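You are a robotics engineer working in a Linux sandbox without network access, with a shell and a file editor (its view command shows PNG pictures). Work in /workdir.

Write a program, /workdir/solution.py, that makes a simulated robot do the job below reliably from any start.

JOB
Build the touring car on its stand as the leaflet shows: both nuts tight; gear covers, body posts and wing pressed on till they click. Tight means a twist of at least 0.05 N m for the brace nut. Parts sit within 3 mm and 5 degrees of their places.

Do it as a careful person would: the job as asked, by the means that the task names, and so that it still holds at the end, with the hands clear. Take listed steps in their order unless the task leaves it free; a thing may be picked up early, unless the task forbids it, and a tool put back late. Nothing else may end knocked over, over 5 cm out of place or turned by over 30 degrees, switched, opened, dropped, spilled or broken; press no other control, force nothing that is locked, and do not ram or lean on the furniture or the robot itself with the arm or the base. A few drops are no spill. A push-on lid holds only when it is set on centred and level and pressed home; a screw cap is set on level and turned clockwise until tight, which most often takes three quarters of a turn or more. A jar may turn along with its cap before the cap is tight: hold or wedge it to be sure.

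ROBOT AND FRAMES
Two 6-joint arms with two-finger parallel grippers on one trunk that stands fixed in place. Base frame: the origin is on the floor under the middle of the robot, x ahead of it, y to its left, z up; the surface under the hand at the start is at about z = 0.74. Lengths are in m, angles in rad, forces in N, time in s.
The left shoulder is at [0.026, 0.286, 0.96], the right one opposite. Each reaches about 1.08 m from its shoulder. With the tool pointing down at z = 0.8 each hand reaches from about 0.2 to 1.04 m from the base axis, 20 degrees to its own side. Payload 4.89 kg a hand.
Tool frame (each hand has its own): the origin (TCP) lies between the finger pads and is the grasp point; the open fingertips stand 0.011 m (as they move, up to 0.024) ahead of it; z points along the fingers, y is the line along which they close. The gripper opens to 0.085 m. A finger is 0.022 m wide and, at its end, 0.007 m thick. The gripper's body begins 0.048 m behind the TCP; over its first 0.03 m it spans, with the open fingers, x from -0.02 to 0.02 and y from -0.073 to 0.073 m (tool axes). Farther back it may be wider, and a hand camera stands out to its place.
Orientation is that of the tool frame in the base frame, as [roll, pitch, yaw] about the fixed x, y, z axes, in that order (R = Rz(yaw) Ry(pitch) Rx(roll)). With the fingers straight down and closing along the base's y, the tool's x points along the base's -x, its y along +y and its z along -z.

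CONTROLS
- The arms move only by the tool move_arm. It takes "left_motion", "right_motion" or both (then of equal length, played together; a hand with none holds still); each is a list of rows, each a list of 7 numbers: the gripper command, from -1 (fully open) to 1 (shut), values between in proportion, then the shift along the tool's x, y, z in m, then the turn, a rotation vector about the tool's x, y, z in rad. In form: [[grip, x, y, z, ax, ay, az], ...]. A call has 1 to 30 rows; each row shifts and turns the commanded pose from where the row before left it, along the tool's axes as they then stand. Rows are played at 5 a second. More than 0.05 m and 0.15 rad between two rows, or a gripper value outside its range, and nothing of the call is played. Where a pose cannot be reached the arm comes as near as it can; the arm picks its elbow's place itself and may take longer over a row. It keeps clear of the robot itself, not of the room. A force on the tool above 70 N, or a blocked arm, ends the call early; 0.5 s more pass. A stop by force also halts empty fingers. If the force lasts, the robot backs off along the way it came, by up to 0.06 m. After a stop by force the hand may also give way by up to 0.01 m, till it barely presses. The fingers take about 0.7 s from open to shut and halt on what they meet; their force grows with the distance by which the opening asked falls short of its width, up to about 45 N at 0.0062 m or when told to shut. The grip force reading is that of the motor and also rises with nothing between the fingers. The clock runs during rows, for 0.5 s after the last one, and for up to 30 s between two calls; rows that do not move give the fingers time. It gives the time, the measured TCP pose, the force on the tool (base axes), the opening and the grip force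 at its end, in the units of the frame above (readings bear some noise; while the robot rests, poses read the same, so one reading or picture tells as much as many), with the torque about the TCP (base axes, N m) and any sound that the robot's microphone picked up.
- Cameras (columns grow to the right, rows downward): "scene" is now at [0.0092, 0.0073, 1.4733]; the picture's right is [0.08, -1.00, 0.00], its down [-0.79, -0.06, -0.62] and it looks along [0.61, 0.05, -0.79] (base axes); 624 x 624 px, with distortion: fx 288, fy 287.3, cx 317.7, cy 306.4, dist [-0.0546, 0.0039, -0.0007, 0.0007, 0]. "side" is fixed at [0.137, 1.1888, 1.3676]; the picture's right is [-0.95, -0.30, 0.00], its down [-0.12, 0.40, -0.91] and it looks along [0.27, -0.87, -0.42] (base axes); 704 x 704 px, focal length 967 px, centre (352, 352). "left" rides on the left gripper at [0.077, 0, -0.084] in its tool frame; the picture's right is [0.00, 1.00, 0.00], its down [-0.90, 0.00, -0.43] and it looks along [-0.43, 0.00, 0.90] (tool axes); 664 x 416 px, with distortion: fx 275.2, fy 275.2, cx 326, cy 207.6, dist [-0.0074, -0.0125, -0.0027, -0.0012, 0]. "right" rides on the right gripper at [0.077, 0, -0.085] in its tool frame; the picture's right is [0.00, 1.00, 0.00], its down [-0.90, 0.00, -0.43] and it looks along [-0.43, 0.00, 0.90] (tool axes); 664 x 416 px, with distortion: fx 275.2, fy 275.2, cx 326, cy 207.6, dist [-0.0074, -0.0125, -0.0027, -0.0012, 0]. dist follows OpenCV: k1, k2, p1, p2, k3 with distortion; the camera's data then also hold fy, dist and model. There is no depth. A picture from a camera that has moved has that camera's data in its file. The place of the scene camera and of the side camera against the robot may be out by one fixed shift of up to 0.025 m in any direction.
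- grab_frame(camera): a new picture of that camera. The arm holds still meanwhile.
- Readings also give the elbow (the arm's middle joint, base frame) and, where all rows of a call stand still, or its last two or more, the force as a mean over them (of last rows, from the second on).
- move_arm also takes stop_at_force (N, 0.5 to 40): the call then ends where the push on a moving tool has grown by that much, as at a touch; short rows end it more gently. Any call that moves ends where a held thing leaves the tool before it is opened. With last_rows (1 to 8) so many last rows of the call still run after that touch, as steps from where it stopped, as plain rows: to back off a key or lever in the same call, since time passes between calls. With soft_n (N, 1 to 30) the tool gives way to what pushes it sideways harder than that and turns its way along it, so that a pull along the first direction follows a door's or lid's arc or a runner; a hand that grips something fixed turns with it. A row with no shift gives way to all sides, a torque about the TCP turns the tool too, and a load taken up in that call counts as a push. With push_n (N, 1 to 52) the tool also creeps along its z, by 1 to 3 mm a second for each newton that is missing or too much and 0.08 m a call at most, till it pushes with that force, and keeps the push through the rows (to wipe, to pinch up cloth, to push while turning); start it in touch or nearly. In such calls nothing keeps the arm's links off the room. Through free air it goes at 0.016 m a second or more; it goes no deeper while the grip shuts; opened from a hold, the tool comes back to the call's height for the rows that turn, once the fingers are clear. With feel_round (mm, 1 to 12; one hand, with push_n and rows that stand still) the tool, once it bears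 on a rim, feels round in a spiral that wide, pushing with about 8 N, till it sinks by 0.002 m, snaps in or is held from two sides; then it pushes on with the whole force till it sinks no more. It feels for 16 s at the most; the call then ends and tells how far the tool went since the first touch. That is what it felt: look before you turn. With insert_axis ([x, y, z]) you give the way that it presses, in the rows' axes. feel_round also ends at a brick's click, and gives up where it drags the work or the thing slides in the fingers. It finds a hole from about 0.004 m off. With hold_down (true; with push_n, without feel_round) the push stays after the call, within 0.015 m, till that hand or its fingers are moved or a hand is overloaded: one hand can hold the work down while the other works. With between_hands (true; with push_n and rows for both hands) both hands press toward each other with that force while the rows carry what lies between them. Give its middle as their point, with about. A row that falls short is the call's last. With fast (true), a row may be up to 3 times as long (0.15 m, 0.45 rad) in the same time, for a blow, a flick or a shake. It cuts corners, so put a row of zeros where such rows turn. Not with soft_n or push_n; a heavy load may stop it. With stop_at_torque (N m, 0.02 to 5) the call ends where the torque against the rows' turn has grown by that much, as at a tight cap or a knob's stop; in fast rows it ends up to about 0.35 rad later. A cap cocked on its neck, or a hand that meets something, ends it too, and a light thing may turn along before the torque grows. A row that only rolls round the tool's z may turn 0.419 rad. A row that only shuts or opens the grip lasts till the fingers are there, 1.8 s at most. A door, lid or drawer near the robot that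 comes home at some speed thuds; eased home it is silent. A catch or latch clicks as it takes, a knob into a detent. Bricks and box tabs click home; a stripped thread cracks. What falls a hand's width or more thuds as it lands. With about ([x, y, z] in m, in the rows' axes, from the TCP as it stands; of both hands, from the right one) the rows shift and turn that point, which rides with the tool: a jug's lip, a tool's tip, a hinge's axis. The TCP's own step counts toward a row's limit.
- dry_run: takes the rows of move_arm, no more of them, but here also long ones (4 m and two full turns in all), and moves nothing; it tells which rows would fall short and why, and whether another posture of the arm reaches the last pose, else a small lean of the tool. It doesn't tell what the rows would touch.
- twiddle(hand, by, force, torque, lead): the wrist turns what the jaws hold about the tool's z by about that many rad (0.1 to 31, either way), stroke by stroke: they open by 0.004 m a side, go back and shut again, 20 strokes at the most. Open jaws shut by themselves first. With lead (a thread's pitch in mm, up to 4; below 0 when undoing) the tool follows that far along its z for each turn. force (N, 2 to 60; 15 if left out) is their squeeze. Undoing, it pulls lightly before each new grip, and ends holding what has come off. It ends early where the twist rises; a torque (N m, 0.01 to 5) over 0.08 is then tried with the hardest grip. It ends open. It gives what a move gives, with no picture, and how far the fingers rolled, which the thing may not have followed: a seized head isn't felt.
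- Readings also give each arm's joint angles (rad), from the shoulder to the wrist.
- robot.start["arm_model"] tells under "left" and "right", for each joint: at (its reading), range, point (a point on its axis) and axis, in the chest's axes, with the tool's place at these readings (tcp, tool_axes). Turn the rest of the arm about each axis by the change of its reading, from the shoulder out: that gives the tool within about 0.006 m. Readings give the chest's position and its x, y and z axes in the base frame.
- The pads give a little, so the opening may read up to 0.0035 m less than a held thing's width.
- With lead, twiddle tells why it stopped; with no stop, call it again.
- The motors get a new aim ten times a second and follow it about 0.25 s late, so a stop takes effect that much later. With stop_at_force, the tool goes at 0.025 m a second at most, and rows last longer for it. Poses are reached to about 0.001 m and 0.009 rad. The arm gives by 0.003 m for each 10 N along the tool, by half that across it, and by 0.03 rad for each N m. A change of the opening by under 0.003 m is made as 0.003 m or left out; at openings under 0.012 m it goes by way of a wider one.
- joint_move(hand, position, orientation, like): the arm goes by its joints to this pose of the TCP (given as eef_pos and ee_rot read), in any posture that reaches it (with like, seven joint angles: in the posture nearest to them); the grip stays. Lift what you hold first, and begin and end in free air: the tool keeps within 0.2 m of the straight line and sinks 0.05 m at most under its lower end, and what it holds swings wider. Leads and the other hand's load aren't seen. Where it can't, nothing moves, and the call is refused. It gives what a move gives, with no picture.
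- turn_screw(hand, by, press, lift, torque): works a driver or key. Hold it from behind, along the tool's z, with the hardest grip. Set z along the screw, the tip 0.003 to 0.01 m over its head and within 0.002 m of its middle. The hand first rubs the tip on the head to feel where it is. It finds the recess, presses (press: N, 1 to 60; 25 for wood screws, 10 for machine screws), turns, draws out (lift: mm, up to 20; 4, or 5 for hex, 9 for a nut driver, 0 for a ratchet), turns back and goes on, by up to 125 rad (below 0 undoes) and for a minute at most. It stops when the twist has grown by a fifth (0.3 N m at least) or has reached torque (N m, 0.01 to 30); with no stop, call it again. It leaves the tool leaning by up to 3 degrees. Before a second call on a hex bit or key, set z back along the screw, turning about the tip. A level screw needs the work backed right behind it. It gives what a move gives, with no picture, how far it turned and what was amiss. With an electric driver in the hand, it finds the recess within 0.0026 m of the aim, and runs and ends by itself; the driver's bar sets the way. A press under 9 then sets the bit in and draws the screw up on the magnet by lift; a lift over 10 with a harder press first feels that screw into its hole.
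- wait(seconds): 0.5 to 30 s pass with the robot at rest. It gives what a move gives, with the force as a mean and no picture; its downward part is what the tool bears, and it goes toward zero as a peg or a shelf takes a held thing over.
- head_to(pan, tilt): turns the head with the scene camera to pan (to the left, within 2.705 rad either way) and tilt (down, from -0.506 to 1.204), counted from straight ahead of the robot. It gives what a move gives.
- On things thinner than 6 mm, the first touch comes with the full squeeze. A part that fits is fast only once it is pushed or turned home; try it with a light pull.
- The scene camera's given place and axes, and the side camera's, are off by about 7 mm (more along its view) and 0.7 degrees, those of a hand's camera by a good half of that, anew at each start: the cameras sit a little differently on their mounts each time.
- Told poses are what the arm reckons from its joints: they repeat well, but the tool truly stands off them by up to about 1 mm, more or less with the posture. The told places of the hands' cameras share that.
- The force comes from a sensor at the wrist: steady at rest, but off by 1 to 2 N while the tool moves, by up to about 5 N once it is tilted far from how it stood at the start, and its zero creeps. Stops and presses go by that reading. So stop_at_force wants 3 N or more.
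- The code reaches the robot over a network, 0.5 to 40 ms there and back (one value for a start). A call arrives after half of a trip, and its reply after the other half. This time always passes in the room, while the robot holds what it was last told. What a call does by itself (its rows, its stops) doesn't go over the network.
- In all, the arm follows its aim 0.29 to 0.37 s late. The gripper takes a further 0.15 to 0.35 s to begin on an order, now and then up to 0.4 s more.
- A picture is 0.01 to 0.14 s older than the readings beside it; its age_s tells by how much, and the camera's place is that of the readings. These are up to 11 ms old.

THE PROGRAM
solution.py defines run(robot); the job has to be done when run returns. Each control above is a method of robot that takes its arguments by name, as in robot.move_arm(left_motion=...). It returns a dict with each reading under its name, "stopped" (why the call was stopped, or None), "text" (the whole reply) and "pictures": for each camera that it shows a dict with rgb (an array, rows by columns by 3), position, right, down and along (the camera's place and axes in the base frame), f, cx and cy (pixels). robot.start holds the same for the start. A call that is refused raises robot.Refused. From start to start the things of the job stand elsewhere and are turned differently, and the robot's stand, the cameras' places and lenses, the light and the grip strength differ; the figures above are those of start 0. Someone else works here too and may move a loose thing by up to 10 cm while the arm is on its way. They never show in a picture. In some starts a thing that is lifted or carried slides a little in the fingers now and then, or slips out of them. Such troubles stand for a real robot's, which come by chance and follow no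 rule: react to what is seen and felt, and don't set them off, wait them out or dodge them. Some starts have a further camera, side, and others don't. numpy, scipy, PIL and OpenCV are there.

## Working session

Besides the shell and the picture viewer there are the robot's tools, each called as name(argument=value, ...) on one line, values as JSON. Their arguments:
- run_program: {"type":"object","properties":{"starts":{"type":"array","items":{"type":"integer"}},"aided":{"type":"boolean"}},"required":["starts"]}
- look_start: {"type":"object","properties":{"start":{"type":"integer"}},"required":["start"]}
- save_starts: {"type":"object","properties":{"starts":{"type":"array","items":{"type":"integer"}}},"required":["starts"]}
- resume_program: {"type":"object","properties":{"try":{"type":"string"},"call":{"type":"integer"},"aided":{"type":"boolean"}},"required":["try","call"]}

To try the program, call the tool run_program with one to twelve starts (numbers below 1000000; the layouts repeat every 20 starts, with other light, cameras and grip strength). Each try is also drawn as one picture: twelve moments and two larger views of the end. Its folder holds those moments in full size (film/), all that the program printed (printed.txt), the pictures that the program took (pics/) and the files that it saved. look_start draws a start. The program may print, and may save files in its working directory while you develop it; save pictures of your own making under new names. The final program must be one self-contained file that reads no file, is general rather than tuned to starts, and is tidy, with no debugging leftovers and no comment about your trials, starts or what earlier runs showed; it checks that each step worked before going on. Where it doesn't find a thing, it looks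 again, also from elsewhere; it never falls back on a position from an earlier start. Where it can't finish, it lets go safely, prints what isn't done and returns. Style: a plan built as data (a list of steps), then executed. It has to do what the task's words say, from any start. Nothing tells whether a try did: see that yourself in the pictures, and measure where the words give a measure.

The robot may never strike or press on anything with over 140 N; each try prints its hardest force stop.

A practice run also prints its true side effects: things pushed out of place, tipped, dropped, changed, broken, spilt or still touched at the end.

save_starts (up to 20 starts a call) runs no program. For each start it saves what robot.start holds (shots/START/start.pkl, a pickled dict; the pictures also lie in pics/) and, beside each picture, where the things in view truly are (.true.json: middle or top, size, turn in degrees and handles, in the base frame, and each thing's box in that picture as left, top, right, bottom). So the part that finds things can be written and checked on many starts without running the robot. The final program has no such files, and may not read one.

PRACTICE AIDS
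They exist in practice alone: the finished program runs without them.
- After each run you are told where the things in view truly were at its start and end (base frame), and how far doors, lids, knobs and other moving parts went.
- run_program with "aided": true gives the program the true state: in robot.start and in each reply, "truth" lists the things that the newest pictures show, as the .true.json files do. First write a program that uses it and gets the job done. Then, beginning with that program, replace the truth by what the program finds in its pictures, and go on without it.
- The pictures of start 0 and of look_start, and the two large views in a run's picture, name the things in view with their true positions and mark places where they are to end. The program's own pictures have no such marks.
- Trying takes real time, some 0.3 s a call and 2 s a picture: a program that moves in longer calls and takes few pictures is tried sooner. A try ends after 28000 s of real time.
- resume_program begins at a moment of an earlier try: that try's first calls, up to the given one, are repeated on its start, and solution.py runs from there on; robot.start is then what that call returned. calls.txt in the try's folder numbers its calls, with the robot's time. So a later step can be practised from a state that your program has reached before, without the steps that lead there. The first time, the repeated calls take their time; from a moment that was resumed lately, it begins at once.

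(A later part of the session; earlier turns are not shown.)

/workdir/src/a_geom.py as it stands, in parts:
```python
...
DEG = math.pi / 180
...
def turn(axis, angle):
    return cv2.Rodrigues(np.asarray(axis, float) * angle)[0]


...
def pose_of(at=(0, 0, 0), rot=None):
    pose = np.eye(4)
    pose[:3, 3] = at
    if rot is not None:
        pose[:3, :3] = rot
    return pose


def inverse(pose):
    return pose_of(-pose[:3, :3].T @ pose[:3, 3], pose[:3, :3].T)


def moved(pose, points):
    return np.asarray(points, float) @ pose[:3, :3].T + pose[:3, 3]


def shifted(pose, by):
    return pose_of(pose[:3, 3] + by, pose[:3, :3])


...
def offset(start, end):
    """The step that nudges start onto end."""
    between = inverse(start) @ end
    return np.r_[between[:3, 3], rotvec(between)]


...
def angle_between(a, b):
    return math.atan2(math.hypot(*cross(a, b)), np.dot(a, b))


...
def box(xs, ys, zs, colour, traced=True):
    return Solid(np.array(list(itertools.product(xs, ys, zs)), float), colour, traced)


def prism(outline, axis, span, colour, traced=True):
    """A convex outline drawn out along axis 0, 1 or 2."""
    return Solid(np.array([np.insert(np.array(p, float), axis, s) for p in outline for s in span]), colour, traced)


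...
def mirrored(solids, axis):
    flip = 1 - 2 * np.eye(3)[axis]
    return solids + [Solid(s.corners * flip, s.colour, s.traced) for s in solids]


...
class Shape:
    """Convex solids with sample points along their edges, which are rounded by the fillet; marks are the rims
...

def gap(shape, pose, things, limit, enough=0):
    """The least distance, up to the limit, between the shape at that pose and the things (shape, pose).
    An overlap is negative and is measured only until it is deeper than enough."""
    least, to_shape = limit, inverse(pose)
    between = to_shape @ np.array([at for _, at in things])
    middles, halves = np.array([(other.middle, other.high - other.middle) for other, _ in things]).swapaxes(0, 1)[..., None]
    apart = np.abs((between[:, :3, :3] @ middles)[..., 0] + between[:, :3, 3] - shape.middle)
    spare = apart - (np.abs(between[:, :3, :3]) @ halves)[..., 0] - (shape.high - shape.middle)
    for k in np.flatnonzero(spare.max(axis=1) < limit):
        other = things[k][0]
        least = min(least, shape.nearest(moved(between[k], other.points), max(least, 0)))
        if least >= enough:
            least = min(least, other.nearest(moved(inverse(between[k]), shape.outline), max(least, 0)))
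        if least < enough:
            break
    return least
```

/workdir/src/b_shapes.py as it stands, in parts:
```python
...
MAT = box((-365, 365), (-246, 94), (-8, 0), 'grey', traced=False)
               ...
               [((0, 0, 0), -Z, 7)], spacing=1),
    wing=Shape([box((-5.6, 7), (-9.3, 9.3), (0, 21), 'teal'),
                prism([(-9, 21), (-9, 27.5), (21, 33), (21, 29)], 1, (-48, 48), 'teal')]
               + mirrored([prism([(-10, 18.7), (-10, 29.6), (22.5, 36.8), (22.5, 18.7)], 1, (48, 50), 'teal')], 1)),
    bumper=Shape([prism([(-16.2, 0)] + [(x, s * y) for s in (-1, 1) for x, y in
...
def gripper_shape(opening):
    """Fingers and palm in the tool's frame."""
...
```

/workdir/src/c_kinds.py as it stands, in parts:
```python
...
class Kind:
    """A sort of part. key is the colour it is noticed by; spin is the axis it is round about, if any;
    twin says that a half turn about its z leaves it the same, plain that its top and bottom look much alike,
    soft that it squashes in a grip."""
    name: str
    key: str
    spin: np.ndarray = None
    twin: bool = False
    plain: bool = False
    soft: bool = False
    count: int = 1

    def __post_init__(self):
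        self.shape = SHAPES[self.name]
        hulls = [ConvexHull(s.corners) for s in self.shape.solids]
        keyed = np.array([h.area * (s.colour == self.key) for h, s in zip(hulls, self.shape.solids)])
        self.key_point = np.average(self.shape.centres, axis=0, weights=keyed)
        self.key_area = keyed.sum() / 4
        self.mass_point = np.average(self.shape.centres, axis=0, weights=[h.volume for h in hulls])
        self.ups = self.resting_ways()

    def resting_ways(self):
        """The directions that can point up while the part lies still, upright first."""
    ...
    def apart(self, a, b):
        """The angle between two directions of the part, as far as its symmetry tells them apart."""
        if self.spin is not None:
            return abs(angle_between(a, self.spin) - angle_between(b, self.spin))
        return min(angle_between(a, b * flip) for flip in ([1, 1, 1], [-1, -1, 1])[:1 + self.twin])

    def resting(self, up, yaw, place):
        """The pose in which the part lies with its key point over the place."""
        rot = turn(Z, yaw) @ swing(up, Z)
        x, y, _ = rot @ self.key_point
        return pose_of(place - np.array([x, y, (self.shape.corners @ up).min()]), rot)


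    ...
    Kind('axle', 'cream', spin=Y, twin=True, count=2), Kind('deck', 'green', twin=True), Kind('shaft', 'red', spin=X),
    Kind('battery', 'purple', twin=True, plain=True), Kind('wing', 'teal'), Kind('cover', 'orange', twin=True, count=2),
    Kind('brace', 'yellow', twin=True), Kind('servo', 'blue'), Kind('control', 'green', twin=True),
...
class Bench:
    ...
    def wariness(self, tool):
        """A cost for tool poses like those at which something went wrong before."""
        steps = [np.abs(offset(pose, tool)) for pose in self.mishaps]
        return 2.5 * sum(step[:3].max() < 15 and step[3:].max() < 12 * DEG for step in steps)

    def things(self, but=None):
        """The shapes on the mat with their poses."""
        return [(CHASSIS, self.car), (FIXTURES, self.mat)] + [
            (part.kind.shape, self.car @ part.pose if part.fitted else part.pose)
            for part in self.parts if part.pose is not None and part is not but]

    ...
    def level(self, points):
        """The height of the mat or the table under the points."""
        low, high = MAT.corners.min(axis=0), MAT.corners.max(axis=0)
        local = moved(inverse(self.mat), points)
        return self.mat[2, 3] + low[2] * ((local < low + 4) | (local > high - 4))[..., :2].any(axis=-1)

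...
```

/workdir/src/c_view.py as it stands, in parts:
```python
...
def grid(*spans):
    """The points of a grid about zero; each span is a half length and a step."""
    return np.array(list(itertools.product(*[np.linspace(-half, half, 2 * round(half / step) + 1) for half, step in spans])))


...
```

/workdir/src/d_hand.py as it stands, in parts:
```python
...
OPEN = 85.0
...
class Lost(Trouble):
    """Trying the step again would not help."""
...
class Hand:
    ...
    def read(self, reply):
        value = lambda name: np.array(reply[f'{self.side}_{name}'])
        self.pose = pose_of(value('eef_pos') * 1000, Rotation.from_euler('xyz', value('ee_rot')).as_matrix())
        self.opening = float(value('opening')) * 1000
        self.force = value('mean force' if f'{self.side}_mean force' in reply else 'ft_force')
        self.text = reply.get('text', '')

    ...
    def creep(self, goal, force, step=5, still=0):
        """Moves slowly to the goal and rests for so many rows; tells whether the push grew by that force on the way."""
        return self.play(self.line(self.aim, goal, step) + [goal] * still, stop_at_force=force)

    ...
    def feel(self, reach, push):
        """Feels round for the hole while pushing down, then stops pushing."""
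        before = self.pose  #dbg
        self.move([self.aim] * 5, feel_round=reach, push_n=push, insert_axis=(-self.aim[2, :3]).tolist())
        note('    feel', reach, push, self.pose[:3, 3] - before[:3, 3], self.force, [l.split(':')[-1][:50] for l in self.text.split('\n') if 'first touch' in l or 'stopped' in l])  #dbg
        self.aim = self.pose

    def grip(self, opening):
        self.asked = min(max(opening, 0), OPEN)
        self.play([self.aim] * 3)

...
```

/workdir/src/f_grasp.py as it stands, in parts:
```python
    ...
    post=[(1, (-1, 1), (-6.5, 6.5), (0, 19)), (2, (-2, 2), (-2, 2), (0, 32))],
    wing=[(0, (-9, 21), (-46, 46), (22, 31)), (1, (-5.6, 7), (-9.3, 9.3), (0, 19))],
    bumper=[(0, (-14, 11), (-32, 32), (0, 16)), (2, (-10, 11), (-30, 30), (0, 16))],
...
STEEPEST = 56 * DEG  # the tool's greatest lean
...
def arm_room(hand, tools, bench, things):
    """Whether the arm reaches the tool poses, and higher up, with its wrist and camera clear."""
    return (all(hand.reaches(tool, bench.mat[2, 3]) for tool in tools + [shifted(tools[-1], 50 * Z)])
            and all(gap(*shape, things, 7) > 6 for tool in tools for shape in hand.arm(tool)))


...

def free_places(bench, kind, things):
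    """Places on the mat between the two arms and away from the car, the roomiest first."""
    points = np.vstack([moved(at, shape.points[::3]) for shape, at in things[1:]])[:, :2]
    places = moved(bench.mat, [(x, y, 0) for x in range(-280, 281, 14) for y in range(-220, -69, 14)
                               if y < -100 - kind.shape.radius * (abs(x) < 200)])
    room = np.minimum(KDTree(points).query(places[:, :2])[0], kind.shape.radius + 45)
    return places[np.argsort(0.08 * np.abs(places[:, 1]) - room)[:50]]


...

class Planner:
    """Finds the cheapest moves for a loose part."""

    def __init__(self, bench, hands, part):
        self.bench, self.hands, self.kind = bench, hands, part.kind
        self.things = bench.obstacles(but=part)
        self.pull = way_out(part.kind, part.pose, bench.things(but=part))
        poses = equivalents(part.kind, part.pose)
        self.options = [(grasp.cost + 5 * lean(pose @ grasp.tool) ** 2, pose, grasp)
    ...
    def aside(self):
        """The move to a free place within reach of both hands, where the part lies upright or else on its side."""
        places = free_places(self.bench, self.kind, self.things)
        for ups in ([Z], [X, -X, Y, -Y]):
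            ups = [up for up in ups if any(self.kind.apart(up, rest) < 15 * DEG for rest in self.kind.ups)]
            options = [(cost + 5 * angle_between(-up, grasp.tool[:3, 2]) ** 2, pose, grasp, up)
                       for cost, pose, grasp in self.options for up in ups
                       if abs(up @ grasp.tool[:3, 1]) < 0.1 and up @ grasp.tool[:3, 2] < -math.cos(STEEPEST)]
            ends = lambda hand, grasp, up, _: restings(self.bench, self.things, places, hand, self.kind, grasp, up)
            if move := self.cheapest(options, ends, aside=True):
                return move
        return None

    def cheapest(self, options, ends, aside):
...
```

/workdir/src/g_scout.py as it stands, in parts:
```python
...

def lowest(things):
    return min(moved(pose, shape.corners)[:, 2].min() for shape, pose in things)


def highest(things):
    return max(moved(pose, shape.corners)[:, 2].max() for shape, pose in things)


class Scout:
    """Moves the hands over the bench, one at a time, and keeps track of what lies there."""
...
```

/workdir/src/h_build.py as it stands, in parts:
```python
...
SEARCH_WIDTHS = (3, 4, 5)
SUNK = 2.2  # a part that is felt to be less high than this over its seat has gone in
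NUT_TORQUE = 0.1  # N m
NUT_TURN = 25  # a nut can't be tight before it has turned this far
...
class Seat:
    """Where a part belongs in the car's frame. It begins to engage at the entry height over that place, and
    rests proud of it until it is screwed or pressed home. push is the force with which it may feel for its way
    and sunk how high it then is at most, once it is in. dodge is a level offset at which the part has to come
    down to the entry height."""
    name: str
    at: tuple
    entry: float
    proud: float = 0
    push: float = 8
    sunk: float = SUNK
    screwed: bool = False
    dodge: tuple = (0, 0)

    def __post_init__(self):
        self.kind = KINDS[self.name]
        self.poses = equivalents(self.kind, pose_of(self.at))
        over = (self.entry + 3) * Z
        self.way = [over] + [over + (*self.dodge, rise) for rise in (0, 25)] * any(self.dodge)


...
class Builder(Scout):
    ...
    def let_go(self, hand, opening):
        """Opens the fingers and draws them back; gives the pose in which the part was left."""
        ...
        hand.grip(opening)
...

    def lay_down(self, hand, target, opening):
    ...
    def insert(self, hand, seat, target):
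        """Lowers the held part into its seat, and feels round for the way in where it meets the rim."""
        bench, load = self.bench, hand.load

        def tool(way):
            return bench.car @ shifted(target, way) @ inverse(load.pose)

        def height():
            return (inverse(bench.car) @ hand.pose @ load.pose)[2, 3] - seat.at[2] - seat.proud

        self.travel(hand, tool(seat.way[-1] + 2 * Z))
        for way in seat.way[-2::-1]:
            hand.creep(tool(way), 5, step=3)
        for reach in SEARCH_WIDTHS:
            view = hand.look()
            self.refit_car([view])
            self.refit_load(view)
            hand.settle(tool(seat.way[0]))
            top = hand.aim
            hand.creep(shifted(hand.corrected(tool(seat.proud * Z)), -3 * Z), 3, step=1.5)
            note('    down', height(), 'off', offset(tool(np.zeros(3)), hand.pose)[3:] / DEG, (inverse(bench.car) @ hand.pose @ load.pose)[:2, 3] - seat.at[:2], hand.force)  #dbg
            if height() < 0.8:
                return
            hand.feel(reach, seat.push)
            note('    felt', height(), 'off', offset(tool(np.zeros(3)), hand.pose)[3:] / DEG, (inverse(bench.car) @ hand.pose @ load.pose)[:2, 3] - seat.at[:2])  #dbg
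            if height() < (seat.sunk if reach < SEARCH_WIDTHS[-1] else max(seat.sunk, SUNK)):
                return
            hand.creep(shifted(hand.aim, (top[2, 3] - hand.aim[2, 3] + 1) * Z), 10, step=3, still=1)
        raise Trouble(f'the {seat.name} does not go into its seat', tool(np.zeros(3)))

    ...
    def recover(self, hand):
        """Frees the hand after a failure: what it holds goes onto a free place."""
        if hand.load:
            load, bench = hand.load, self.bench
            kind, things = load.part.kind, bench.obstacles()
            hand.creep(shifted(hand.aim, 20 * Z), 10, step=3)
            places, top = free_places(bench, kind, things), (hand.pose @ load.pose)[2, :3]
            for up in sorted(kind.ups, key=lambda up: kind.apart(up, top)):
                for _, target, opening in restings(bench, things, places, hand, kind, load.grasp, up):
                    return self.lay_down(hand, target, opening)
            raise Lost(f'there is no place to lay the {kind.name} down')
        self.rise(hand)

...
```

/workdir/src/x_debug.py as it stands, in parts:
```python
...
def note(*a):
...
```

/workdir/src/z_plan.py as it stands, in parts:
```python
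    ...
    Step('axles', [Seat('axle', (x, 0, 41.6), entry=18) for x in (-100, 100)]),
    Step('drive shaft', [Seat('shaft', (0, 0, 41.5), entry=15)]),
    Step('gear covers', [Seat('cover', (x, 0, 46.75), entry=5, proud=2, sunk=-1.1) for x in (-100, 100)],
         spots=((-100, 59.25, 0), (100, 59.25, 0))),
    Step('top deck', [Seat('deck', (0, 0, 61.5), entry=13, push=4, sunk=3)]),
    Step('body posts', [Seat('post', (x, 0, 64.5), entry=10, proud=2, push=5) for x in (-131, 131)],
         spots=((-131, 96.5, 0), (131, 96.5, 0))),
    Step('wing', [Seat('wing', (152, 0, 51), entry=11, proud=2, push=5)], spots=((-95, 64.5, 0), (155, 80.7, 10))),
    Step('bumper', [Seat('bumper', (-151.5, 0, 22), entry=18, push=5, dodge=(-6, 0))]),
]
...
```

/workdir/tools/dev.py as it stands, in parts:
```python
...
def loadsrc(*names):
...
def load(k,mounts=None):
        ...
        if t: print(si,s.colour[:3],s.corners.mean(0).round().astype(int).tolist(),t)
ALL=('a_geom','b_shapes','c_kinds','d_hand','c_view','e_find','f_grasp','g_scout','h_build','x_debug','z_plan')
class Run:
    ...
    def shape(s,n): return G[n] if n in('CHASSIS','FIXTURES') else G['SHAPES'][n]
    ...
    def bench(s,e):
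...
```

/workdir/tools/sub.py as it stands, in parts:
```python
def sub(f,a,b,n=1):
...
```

```bash
cd /workdir && sed -n '786,792p' runs/019_start208/calls.txt | cut -c1-300; python - <<'E'
import sys; sys.path.insert(0,'tools')
import pickle
for k in (208,210,213,211,205,212,217):
    d=pickle.load(open(f'runs/019_start{k}/log.pkl','rb'))
    print(k,[(e['tag'][:4],e['call'],[round(v['opening'],1) for v in e['views']]) for e in d['log'] if 'bumper' in e['tag']])
E
for k in 205 212 217; do echo == $k; sed -n '/^ *[0-9]* *[0-9]* bumper (/,$p' runs/019_start$k/notes.txt | cut -c1-170 | grep -v "before grasp\|located" | head -24; done
```

```text
786 1904.5 s grab_frame
787 1905.4 s move_arm
788 1907.0 s move_arm
789 1910.9 s move_arm
790 1912.6 s move_arm
791 1914.7 s move_arm
792 1914.7 s grab_frame
208 [('loca', 769, [85.2, 85.2]), ('gras', 774, [36.8]), ('load', 781, [18.9]), ('load', 786, [18.9]), ('seat', 798, [33.1, 85.2, 85.2])]
210 [('loca', 831, [85.3, 85.3]), ('gras', 836, [36.9]), ('load', 843, [18.9]), ('load', 848, [18.9]), ('seat', 861, [33.2, 84.9, 84.9])]
213 [('loca', 857, [85.1, 85.1]), ('gras', 862, [36.8]), ('load', 867, [18.9]), ('load', 872, [18.9]), ('seat', 886, [33.6, 85.1, 85.1])]
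211 [('loca', 787, [85.3, 85.3]), ('gras', 792, [36.8]), ('load', 798, [18.8]), ('load', 803, [18.8]), ('load', 808, [23.2]), ('load', 813, [23.2]), ('load', 822, [23.2]), ('loca', 836, [85.3, 85.3]), ('gras', 841, [37.2]), ('load', 848, [18.8]), ('load', 853, [18.8]), ('seat', 867, [33.2, 85.3, 85.3])]
205 [('loca', 753, [85.1, 85.1]), ('gras', 758, [37.3]), ('load', 765, [19.1]), ('load', 770, [19.1]), ('load', 775, [23.8]), ('load', 780, [23.8]), ('seat', 794, [33.3, 85.1, 85.1])]
212 [('loca', 350, [85.2, 85.2]), ('gras', 354, [32.4]), ('load', 361, [19.6]), ('load', 365, [19.6]), ('loca', 812, [85.2, 85.2]), ('gras', 817, [36.7]), ('load', 824, [19.2]), ('load', 829, [19.2]), ('load', 834, [23.6]), ('seat', 848, [32.9, 85.2, 85.2])]
217 [('loca', 779, [85.3, 85.3]), ('gras', 784, [37.5]), ('load', 790, [19.7]), ('load', 793, [19.7]), ('loca', 807, [85.3, 85.3]), ('gras', 812, [37.5]), ('load', 818, [18.9]), ('load', 823, [18.9]), ('load', 828, [23.5]), ('load', 833, [23.5]), ('load', 842, [23.5]), ('loca', 856, [85.3, 85.3]), ('gras', 861, [36.7]), ('load', 868, [19.2]), ('load', 873, [19.2]), ('load', 878, [23.5]), ('load', 883, [23.5]), ('load', 892, [23.5]), ('loca', 906, [85.3, 85.3]), ('gras', 911, [37.3]), ('load', 918, [19.7]), ('load', 923, [19.2]), ('load', 928, [23.5]), ('load', 933, [23.5]), ('load', 942, [23.5]), ('loca', 956, [85.3, 85.3]), ('gras', 961, [36.5]), ('load', 967, [18.9]), ('load', 972, [18.9]), ('load', 977, [23.2]), ('seat', 989, [33.5, 85.3, 85.3])]
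== 205
 745  1834 bumper (-151.5 0 22)
 753  1851   move left seat c4.6 w25+12/8 tip[-1.5 30.0 7.0] lean 0/0 pull 0
 762  1871     gripped 19.1 of 25 off [-0.5 0.8 0.1] [-0.1 -0.0 -0.1] [0.1 0.2 1.1]
 765  1874     load ([0.3 0.1 -0.0] -0.00) 0.49 117
 770  1884     car [-0.2 -0.5 -0.1] [-0.1 0.0 0.2] 0.49 477
 770  1884     load ([0.6 1.0 -0.0] -0.00) 0.33 118
 772  1887     down 17.2 off [0.1 -0.2 -0.1] [-0.0 0.1] [1.0 1.1 0.5]
 773  1890     feel 3 5 [1.6 0.8 -7.8] [1.4 0.9 4.9] ( [0.0016, 0.0006, -0.0072]  it sank and bears again, or is held from two side)
 773  1890     felt 10.6 off [0.2 2.1 1.3] [-1.4 0.5]
 775  1892     car [-0.1 -0.0 0.0] [0.0 -0.1 0.3] 0.48 511
 775  1892     load ([1.2 -0.0 -0.0] 0.00) 0.23 129
 777  1895     down 16.5 off [-0.0 -0.2 -0.0] [0.0 0.5] [0.3 0.5 0.9]
 778  1908     feel 4 5 [0.9 1.8 -11.6] [1.0 1.0 5.2] ( [0.001, 0.0015, -0.0028]  it sank and bears again, or is held from two side)
 778  1908     felt 4.82 off [0.5 -0.3 1.8] [-2.5 1.6]
 780  1910     car [-0.9 -0.9 1.9] [-0.2 0.0 -0.4] 0.24 475
 780  1910     load ([1.5 -0.6 -0.0] 0.00) 0.24 130
 782  1914     down 8.48 off [-0.2 0.0 -0.2] [-1.6 0.7] [0.4 -0.7 0.6]
 783  1927     feel 5 5 [-2.6 -0.2 -9.3] [0.1 0.3 5.5] ( [-0.002, 0.0002, -0.0028]  it sank and bears again, or is held from two side)
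 783  1927     felt -0.91 off [0.3 -0.1 1.7] [-2.1 -1.8]
 794  1943     car [-1.4 -0.0 -0.0] [-1.1 0.1 0.9] 0.46 1563
 794  1943     seated (([-0.7 0.1 -0.1] 0.27 0.54 0.82) ([-0.7 0.1 -0.1] 0.32 0.54 0.82) ([-0.7 0.1 -0.1] 0.33 0.54 0.82))
 794  1943 !! The car is built.
 794  1943 cpu 143.7 real 3356.6
 802  1967 cpu 143.9 real 3384.0
== 212
 804  1926 bumper (-151.5 0 22)
 812  1943   move left seat c4.6 w25+12/8 tip[-1.5 30.0 7.0] lean 0/0 pull 0
 821  1961     gripped 19.2 of 25 off [-0.5 -0.3 -0.4] [-0.1 -0.3 -0.0] [-0.3 0.1 0.7]
 824  1964     load ([0.5 0.2 -0.0] -0.00) 0.60 120
 829  1972     car [0.6 -1.3 0.7] [-0.1 -0.1 0.1] 0.49 508
 829  1972     load ([0.9 0.0 -0.0] -0.00) 0.46 120
 831  1975     down 18.1 off [-0.2 -0.2 0.1] [-0.1 0.3] [-0.2 0.0 0.7]
 832  1980     feel 3 5 [-0.1 0.5 -12.8] [0.1 0.2 3.8] ( [0.0, 0.0004, -0.0127]  it sank and bears again, or is held from two side)
 832  1980     felt 5.55 off [0.4 0.2 1.3] [-0.9 -0.1]
 834  1982     car [-0.0 -0.3 0.9] [0.0 0.2 -0.2] 0.25 522
 834  1982     load ([1.2 -0.5 -0.0] 0.00) 0.27 130
 836  1986     down 9.99 off [-0.3 0.2 -0.1] [-1.1 -0.1] [-0.6 0.5 0.6]
 837  1995     feel 4 5 [-1.4 0.1 -10.1] [-0.3 0.8 4.4] ( [-0.0014, 0.0, -0.0028]  it sank and bears again, or is held from two side)
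 837  1995     felt -0.25 off [0.0 -0.0 -0.7] [-0.7 -1.3]
 848  2011     car [-0.3 0.3 -1.1] [0.0 0.2 0.5] 0.45 1518
 848  2011     seated (([-0.1 -0.2 0.2] 0.68 0.56 0.84) ([-0.1 -0.2 0.2] 0.68 0.56 0.84) ([-0.1 -0.2 0.2] 0.66 0.56 0.84))
 848  2011 !! The car is built.
 848  2011 cpu 156.1 real 3423.1
 856  2032 cpu 156.4 real 3451.3
== 217
 771  1894 bumper (-151.5 0 22)
 779  1908   move left aside c3.1 w25+12/10 tip[-1.5 -22.0 4.0] lean 0/0 pull 0
 787  1925     gripped 19.7 of 25 off [0.1 0.5 0.3] [0.2 -0.1 -0.2] [-0.7 -0.6 -0.1]
 790  1928     load ([0.5 -0.7 0.0] -0.00) 0.52 109
 793  1939     load ([-0.2 -0.0 -0.0] -0.00) 0.39 109
 798  1947     laid ([13.9 -205.8 10.2] 0 1)
 798  1947 bumper (-151.5 0 22)
 807  1963   move left seat c4.6 w25+12/8 tip[-1.5 30.0 7.0] lean 0/0 pull 0
 815  1983     gripped 18.9 of 25 off [0.1 0.1 0.7] [0.2 0.2 -0.0] [-0.6 -0.4 0.0]
 818  1986     load ([0.6 -0.0 -0.0] -0.00) 0.49 102
 823  1995     car [-0.1 -1.8 0.9] [-0.3 -0.1 0.1] 0.35 437
 823  1995     load ([0.8 0.6 -0.0] -0.00) 0.35 101
 825  1997     down 18.5 off [0.1 -0.0 0.2] [-0.7 0.4] [-0.6 0.1 0.3]
 826  2004     feel 3 5 [-1.3 -0.3 -13.3] [0.4 0.8 3.5] ( [-0.0013, -0.0003, -0.013]  it sank and bears again, or is held from two side)
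 826  2004     felt 4.93 off [-0.2 -0.5 1.2] [-1.2 -0.5]
 828  2006     car [0.9 -0.4 0.9] [-0.1 0.0 -0.9] 0.22 453
 828  2006     load ([0.6 0.1 0.0] 0.00) 0.30 121
 830  2009     down 14.7 off [-0.2 -0.1 -0.0] [-1.5 0.5] [-0.4 0.2 -0.7]
 831  2012     feel 4 5 [-0.1 0.2 -8.7] [-0.9 0.9 3.0] ( [-0.0001, 0.0003, -0.0067]  it sank and bears again, or is held from two side)
 831  2012     felt 6.09 off [-0.2 0.2 1.0] [-2.3 0.3]
 833  2014     car [-0.4 -0.2 2.5] [-0.2 -0.0 -0.5] 0.25 471
 833  2014     load ([0.7 0.0 0.0] 0.00) 0.23 107
 835  2018     down 9.96 off [-0.2 -0.0 0.2] [-1.8 -0.2] [-0.8 -0.3 -0.2]
 836  2029     feel 5 5 [-3.1 -2.5 -7.2] [-0.7 0.7 4.1] ( [-0.003, -0.0027, -0.0052]  it sank and bears again, or is held from two side)
```

```bash
cd /workdir && cat tools/sub.py tools/build.py && cat > tmp/e1.py <<'E'
import sys; sys.path.insert(0,'tools')
from sub import sub
sub('b_shapes', """    wing=Shape([box((-5.6, 7), (-9.3, 9.3), (0, 21), 'teal'),
                prism([(-9, 21), (-9, 27.5), (21, 33), (21, 29)], 1, (-48, 48), 'teal')]
               + mirrored([prism([(-10, 18.7), (-10, 29.6), (22.5, 36.8), (22.5, 18.7)], 1, (48, 50), 'teal')], 1)),""",
"""    wing=Shape([box((-5.85, 5.85), (-9.4, 9.4), (0, 21), 'teal'),
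                prism([(-10.3, 21.3), (-10.3, 27.8), (20, 32.2), (20, 28)], 1, (-48, 48), 'teal')]
               + mirrored([prism([(-11, 18.3), (-11, 30.4), (21.6, 36.3), (21.6, 18.3)], 1, (48, 50), 'teal')], 1)),""")
sub('f_grasp', "wing=[(0, (-9, 21), (-46, 46), (22, 31)), (1, (-5.6, 7), (-9.3, 9.3), (0, 19))],",
 "wing=[(0, (-10.3, 20), (-46, 46), (22, 31)), (1, (-5.85, 5.85), (-9.4, 9.4), (0, 19))],")
sub('z_plan', "Seat('shaft', (0, 0, 41.5), entry=15)", "Seat('shaft', (0, 0, 42.1), entry=14.5)")
sub('z_plan', "entry=5, proud=2, sunk=-1.1)", "entry=4.75, proud=1.1)")
sub('z_plan', "Seat('deck', (0, 0, 61.5), entry=13, push=4, sunk=3)", "Seat('deck', (0, 0, 62.7), entry=11.8, push=4)")
sub('z_plan', "(x, 0, 64.5), entry=10, proud=2, push=5)", "(x, 0, 65.7), entry=8.8, proud=1.4, push=5)")
sub('z_plan', "((-131, 96.5, 0), (131, 96.5, 0))", "((-131, 97.7, 0), (131, 97.7, 0))")
sub('z_plan', "(152, 0, 51), entry=11, proud=2, push=5)], spots=((-95, 64.5, 0), (155, 80.7, 10)))", "(152.2, 0, 51), entry=11, proud=2, push=5)], spots=((-95, 65.7, 0), (155, 80.7, 8)))")
sub('z_plan', "entry=18, push=5, dodge", "entry=17.6, push=5, dodge")
sub('h_build', "SUNK = 2.2  # a part that is felt to be less high than this over its seat has gone in\n", "")
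sub('h_build', """push is the force with which it may feel for its way
    and sunk how high it then is at most, once it is in. dodge is a level offset at which the part has to come
    down to the entry height.\"\"\"""", """push is the force with which it may feel for its way.
    dodge is a level offset at which the part has to come down to the entry height.\"\"\"""")
sub('h_build', "    sunk: float = SUNK\n", "")
sub('h_build', """        over = (self.entry + 3) * Z
        self.way = [over] + [over + (*self.dodge, rise) for rise in (0, 25)] * any(self.dodge)
""", """        over = (self.entry + 5) * Z
        self.way = [over] + [over + (*self.dodge, rise) for rise in (0, 25)] * any(self.dodge)

    def has_taken(self, touch, end):
        \"\"\"Whether a part has gone in that first touched at one offset from its rest here and ended at the other.
        There is leeway, as it may have slid in the fingers.\"\"\"
        rim = self.entry - self.proud
        sunk = end[2] < min(rim - 1.2, 5.7) or touch[2] - end[2] > min(0.55 * rim, 5)
        return sunk and end[2] > -4.5 and math.hypot(*end[:2]) < 5.5
""")
sub('h_build', """        def height():
            return (inverse(bench.car) @ hand.pose @ load.pose)[2, 3] - seat.at[2] - seat.proud
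""", """        def away():
            return (inverse(bench.car) @ hand.pose @ load.pose)[:3, 3] - seat.at - seat.proud * Z
""")
sub('h_build', """            note('    down', height(), 'off', offset(tool(np.zeros(3)), hand.pose)[3:] / DEG, (inverse(bench.car) @ hand.pose @ load.pose)[:2, 3] - seat.at[:2], hand.force)  #dbg
            if height() < 0.8:
                return
            hand.feel(reach, seat.push)
            note('    felt', height(), 'off', offset(tool(np.zeros(3)), hand.pose)[3:] / DEG, (inverse(bench.car) @ hand.pose @ load.pose)[:2, 3] - seat.at[:2])  #dbg
            if height() < (seat.sunk if reach < SEARCH_WIDTHS[-1] else max(seat.sunk, SUNK)):
                return
""", """            note('    down', away()[2], 'off', offset(tool(np.zeros(3)), hand.pose)[3:] / DEG, away()[:2], hand.force, hand.opening)  #dbg
            if (touch := away())[2] > 0.8:
                hand.feel(reach, seat.push)
                note('    felt', away()[2], 'off', offset(tool(np.zeros(3)), hand.pose)[3:] / DEG, away()[:2], hand.opening)  #dbg
            if seat.has_taken(touch, away()):
                return
""")
sub('h_build', """        \"\"\"Frees the hand after a failure: what it holds goes onto a free place.\"\"\"""", """        \"\"\"Frees the hand after a failure: what it holds goes onto a free place, or else onto what is under it.\"\"\"""")
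sub('h_build', """            places, top = free_places(bench, kind, things), (hand.pose @ load.pose)[2, :3]
            for up in sorted(kind.ups, key=lambda up: kind.apart(up, top)):
                for _, target, opening in restings(bench, things, places, hand, kind, load.grasp, up):
                    return self.lay_down(hand, target, opening)
            raise Lost(f'there is no place to lay the {kind.name} down')
""", """            for up in sorted(kind.ups, key=lambda up: kind.apart(up, (hand.pose @ load.pose)[2, :3])):
                for _, target, opening in restings(bench, things, free_poses(bench, kind, up, things), hand, kind, load.grasp):
                    return self.lay_down(hand, target, opening)
            hand.creep(shifted(hand.aim, (bench.mat[2, 3] - hand.aim[2, 3]) * Z), 3, step=2)
            load.part.pose = self.let_go(hand, load.grasp.width + 6)
""")
old=open('src/f_grasp.py').read()
a=old.index('def free_places'); b=old.index('class Planner')
sub('f_grasp', old[a:b], '''def edge_poses(bench, kind, up):
    """Poses in which a toppled part leans out over a side edge of the mat, so that a finger can get under it."""
    pose = kind.resting(up, 0, np.zeros(3))
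    corners = moved(pose, kind.shape.corners)
    x = MAT.corners[:, 0].max() - 5 - corners[corners[:, 2] < 0.5, 0].max()
    poses = [bench.mat @ pose_of(y * Y, turn(Z, yaw)) @ shifted(pose, x * X) for yaw in (0, math.pi) for y in range(-180, 31, 15)]
    return sorted(poses, key=lambda pose: abs(pose[0, 3] - 600))


def free_poses(bench, kind, up, things):
    """Poses in which the part lies on the mat with that side up, between the two arms and away from the car,
    the roomiest first."""
    if kind.tippy and up is kind.toppled:
        return edge_poses(bench, kind, up)
    taken = KDTree(np.vstack([moved(inverse(bench.mat) @ at, shape.points[::3]) for shape, at in things[1:]])[:, :2])
    places, found = grid((294, 14), (77, 7), (0, 1)) - 154 * Y, []
    for yaw in range(0, 360, 45):
        pose = kind.resting(up, yaw * DEG, np.zeros(3)) @ pose_of(rot=turn(Y, 2.5 * DEG * kind.tippy))
        spots = places[:, None] + moved(pose, kind.shape.points[::len(kind.shape.points) // 40 + 1])
        fine = ((bench.level(moved(bench.mat, spots)) == bench.mat[2, 3])
                & ((spots[..., 1] < -100) | (np.abs(spots[..., 0]) > 190))).all(axis=1)
        room = taken.query(spots[fine, :, :2])[0].min(axis=1).clip(0, 45)
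        costs = 0.08 * np.abs(moved(bench.mat, places[fine])[:, 1]) - room + 0.03 * (yaw % 90)
        found += [(costs[k], bench.mat @ shifted(pose, places[fine][k])) for k in np.argsort(costs)[:40] if room[k] > 6]
    return [pose for _, pose in sorted(found, key=lambda pair: pair[0])]


def restings(bench, things, poses, hand, kind, grasp):
    """A way to lay the part down in one of the poses, as (cost, pose, opening to let go).
    Where the fingers would meet the mat first, it is let go from a little higher."""
    release = min(OPEN, grasp.width + 10)
    for pose in poses:
        drop = max(0, bench.mat[2, 3] + 1 - lowest([(gripper_shape(round(grasp.width)), pose @ grasp.tool)]))
        target = shifted(pose, drop * Z)
        tools = [target @ grasp.tool, shifted(target @ grasp.tool, 20 * Z)]
        if drop > 7:
            break
        if (not bench.wariness(tools[0]) and arm_room(hand, tools, bench, things) and gap(kind.shape, target, things[1:], 6) > 5
                and gap(gripper_shape(round(release)), tools[0], things[1:], 5) > 4):
            return [((4 if kind.tippy else 1.5) * drop, target, release)]
    return []


''')
sub('f_grasp', '''        places = free_places(self.bench, self.kind, self.things)
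        for ups in ([Z], [X, -X, Y, -Y]):
            ups = [up for up in ups if any(self.kind.apart(up, rest) < 15 * DEG for rest in self.kind.ups)]
            options = [(cost + 5 * angle_between(-up, grasp.tool[:3, 2]) ** 2, pose, grasp, up)
                       for cost, pose, grasp in self.options for up in ups
                       if abs(up @ grasp.tool[:3, 1]) < 0.1 and up @ grasp.tool[:3, 2] < -math.cos(STEEPEST)]
            ends = lambda hand, grasp, up, _: restings(self.bench, self.things, places, hand, self.kind, grasp, up)
            if move := self.cheapest(options, ends, aside=True):
                return move
''', '''        bench, kind, things = self.bench, self.kind, self.things
        for ups in ([Z] + [kind.toppled] * kind.tippy, [X, -X, Y, -Y]):
            rests = [(up, free_poses(bench, kind, up, things)) for up in ups if any(kind.apart(up, rest) < 15 * DEG for rest in kind.ups)]
            options = [(cost + 5 * angle_between(-up, grasp.tool[:3, 2]) ** 2, pose, grasp, poses)
                       for cost, pose, grasp in self.options for up, poses in rests
                       if abs(up @ grasp.tool[:3, 1]) < 0.1 and up @ grasp.tool[:3, 2] < -math.cos(STEEPEST)]
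            if move := self.cheapest(options, lambda hand, grasp, poses, _: restings(bench, things, poses, hand, kind, grasp), aside=True):
                return move
''')
sub('g_scout', '''def lowest(things):
    return min(moved(pose, shape.corners)[:, 2].min() for shape, pose in things)


def highest(things):
    return max(moved(pose, shape.corners)[:, 2].max() for shape, pose in things)


''', '')
sub('a_geom', '''def gap(shape, pose''', '''def lowest(things):
    return min(moved(pose, shape.corners)[:, 2].min() for shape, pose in things)


def highest(things):
    return max(moved(pose, shape.corners)[:, 2].max() for shape, pose in things)


def gap(shape, pose''')
sub('c_kinds', '''    soft that it squashes in a grip."""''', '''    soft that it squashes in a grip, tippy that it easily topples toward its x."""''')
sub('c_kinds', '''    soft: bool = False
''', '''    soft: bool = False
    tippy: bool = False
''')
sub('c_kinds', '''        self.ups = self.resting_ways()
''', '''        self.ups = self.resting_ways()
        self.toppled = max(self.ups[1:], key=lambda up: up[2], default=None)
''')
sub('c_kinds', "Kind('wing', 'teal')", "Kind('wing', 'teal', tippy=True)")
E
python tmp/e1.py && cat tmp/t12.py && python - <<'E'
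import sys; sys.path.insert(0,'tools')
from dev import *
S=loadsrc(*ALL)
g=S if isinstance(S,dict) else vars(S)
k=g['KINDS']['wing']; print(np.round(k.ups,2),k.toppled,k.mass_point)
E
```

```text
def sub(f,a,b,n=1):
    f='/workdir/src/'+f+'.py'; s=open(f).read(); assert s.count(a)==n,(f,a,s.count(a)); open(f,'w').write(s.replace(a,b))
import sys,re
final=len(sys.argv)>1
names=['a_geom','b_shapes','c_kinds','d_hand','c_view','e_find','f_grasp','g_scout','h_build']+([] if final else ['x_debug'])+['z_plan']
text='\n\n\n'.join(open(f'/workdir/src/{n}.py').read().strip('\n') for n in names)+'\n'
if final: text=''.join(l for l in text.splitlines(True) if '#dbg' not in l)
open('/workdir/solution.py','w').write(text)
compile(text,'solution.py','exec'); print(len(text.splitlines()),'lines')
import sys; sys.path.insert(0,'/workdir/tools')
from dev import *
loadsrc(*ALL)
M=pickle.load(open('data/mounts.pkl','rb')); verbose=len(sys.argv)>2
for k in eval(sys.argv[1]):
    D=pickle.load(open(f'data/s{k}.pkl','rb'))
    class R: start=D['start']
    B=Builder(R); hands=B.hands; B.bench=bench=Bench(M[k]['leftcar']); bench.mat=pose_of(D['C'],turn(Z,-90*DEG))
    for part,(n,p,sc) in zip(bench.parts,pickle.load(open(f'data/found{k}.pkl','rb'))):
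        assert n==part.kind.name; part.pose=p
        if (k,n)==(13,'nut') and moved(inverse(bench.mat),p[:3,3])[0]<0: part.pose=KINDS[n].resting(-Z,0,np.r_[p[:2,3],740])
        if (k,n)==(12,'cover') and p[2,2]<0: part.pose=p@pose_of((0,0,12.5),turn(X,np.pi))
    line=f'{k}:'; T=time.time()
    for seat in [s for st in PLAN for s in st.seats]:
        for n in range(6):
            t=time.time(); part=B.next_part(seat); fits=part.kind is seat.kind
            P=Planner(bench,hands,part); m=fits and P.to_seat(seat,n<4) or P.aside() or fits and P.to_seat(seat,False)
            if not m: line+=f'\n    {seat.name} {part.kind.name} FAIL'; part.pose=pose_of(seat.at); part.fitted=True; break
            txt=f"\n    {part.kind.name} {describe(m)} {time.time()-t:.1f}s"+(f" drop {lowest([(part.kind.shape,m.target)])-748:.1f}" if m.aside else '')
            if verbose: line+=txt
            elif seat.name=='post' and m.grasp.cost<9 and n<2 and time.time()-t<4: pass
            elif m.aside or m.grasp.cost>5 or m.pull.any() or time.time()-t>4 or (lean(m.target@m.grasp.tool)>0.1): line+=txt
            part.pose=m.target
            if not m.aside: part.fitted=True; break
    print(line,f'{time.time()-T:.0f}s',flush=True)Traceback (most recent call last):
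  File "<stdin>", line 4, in <module>
TypeError: vars() argument must have __dict__ attribute
```

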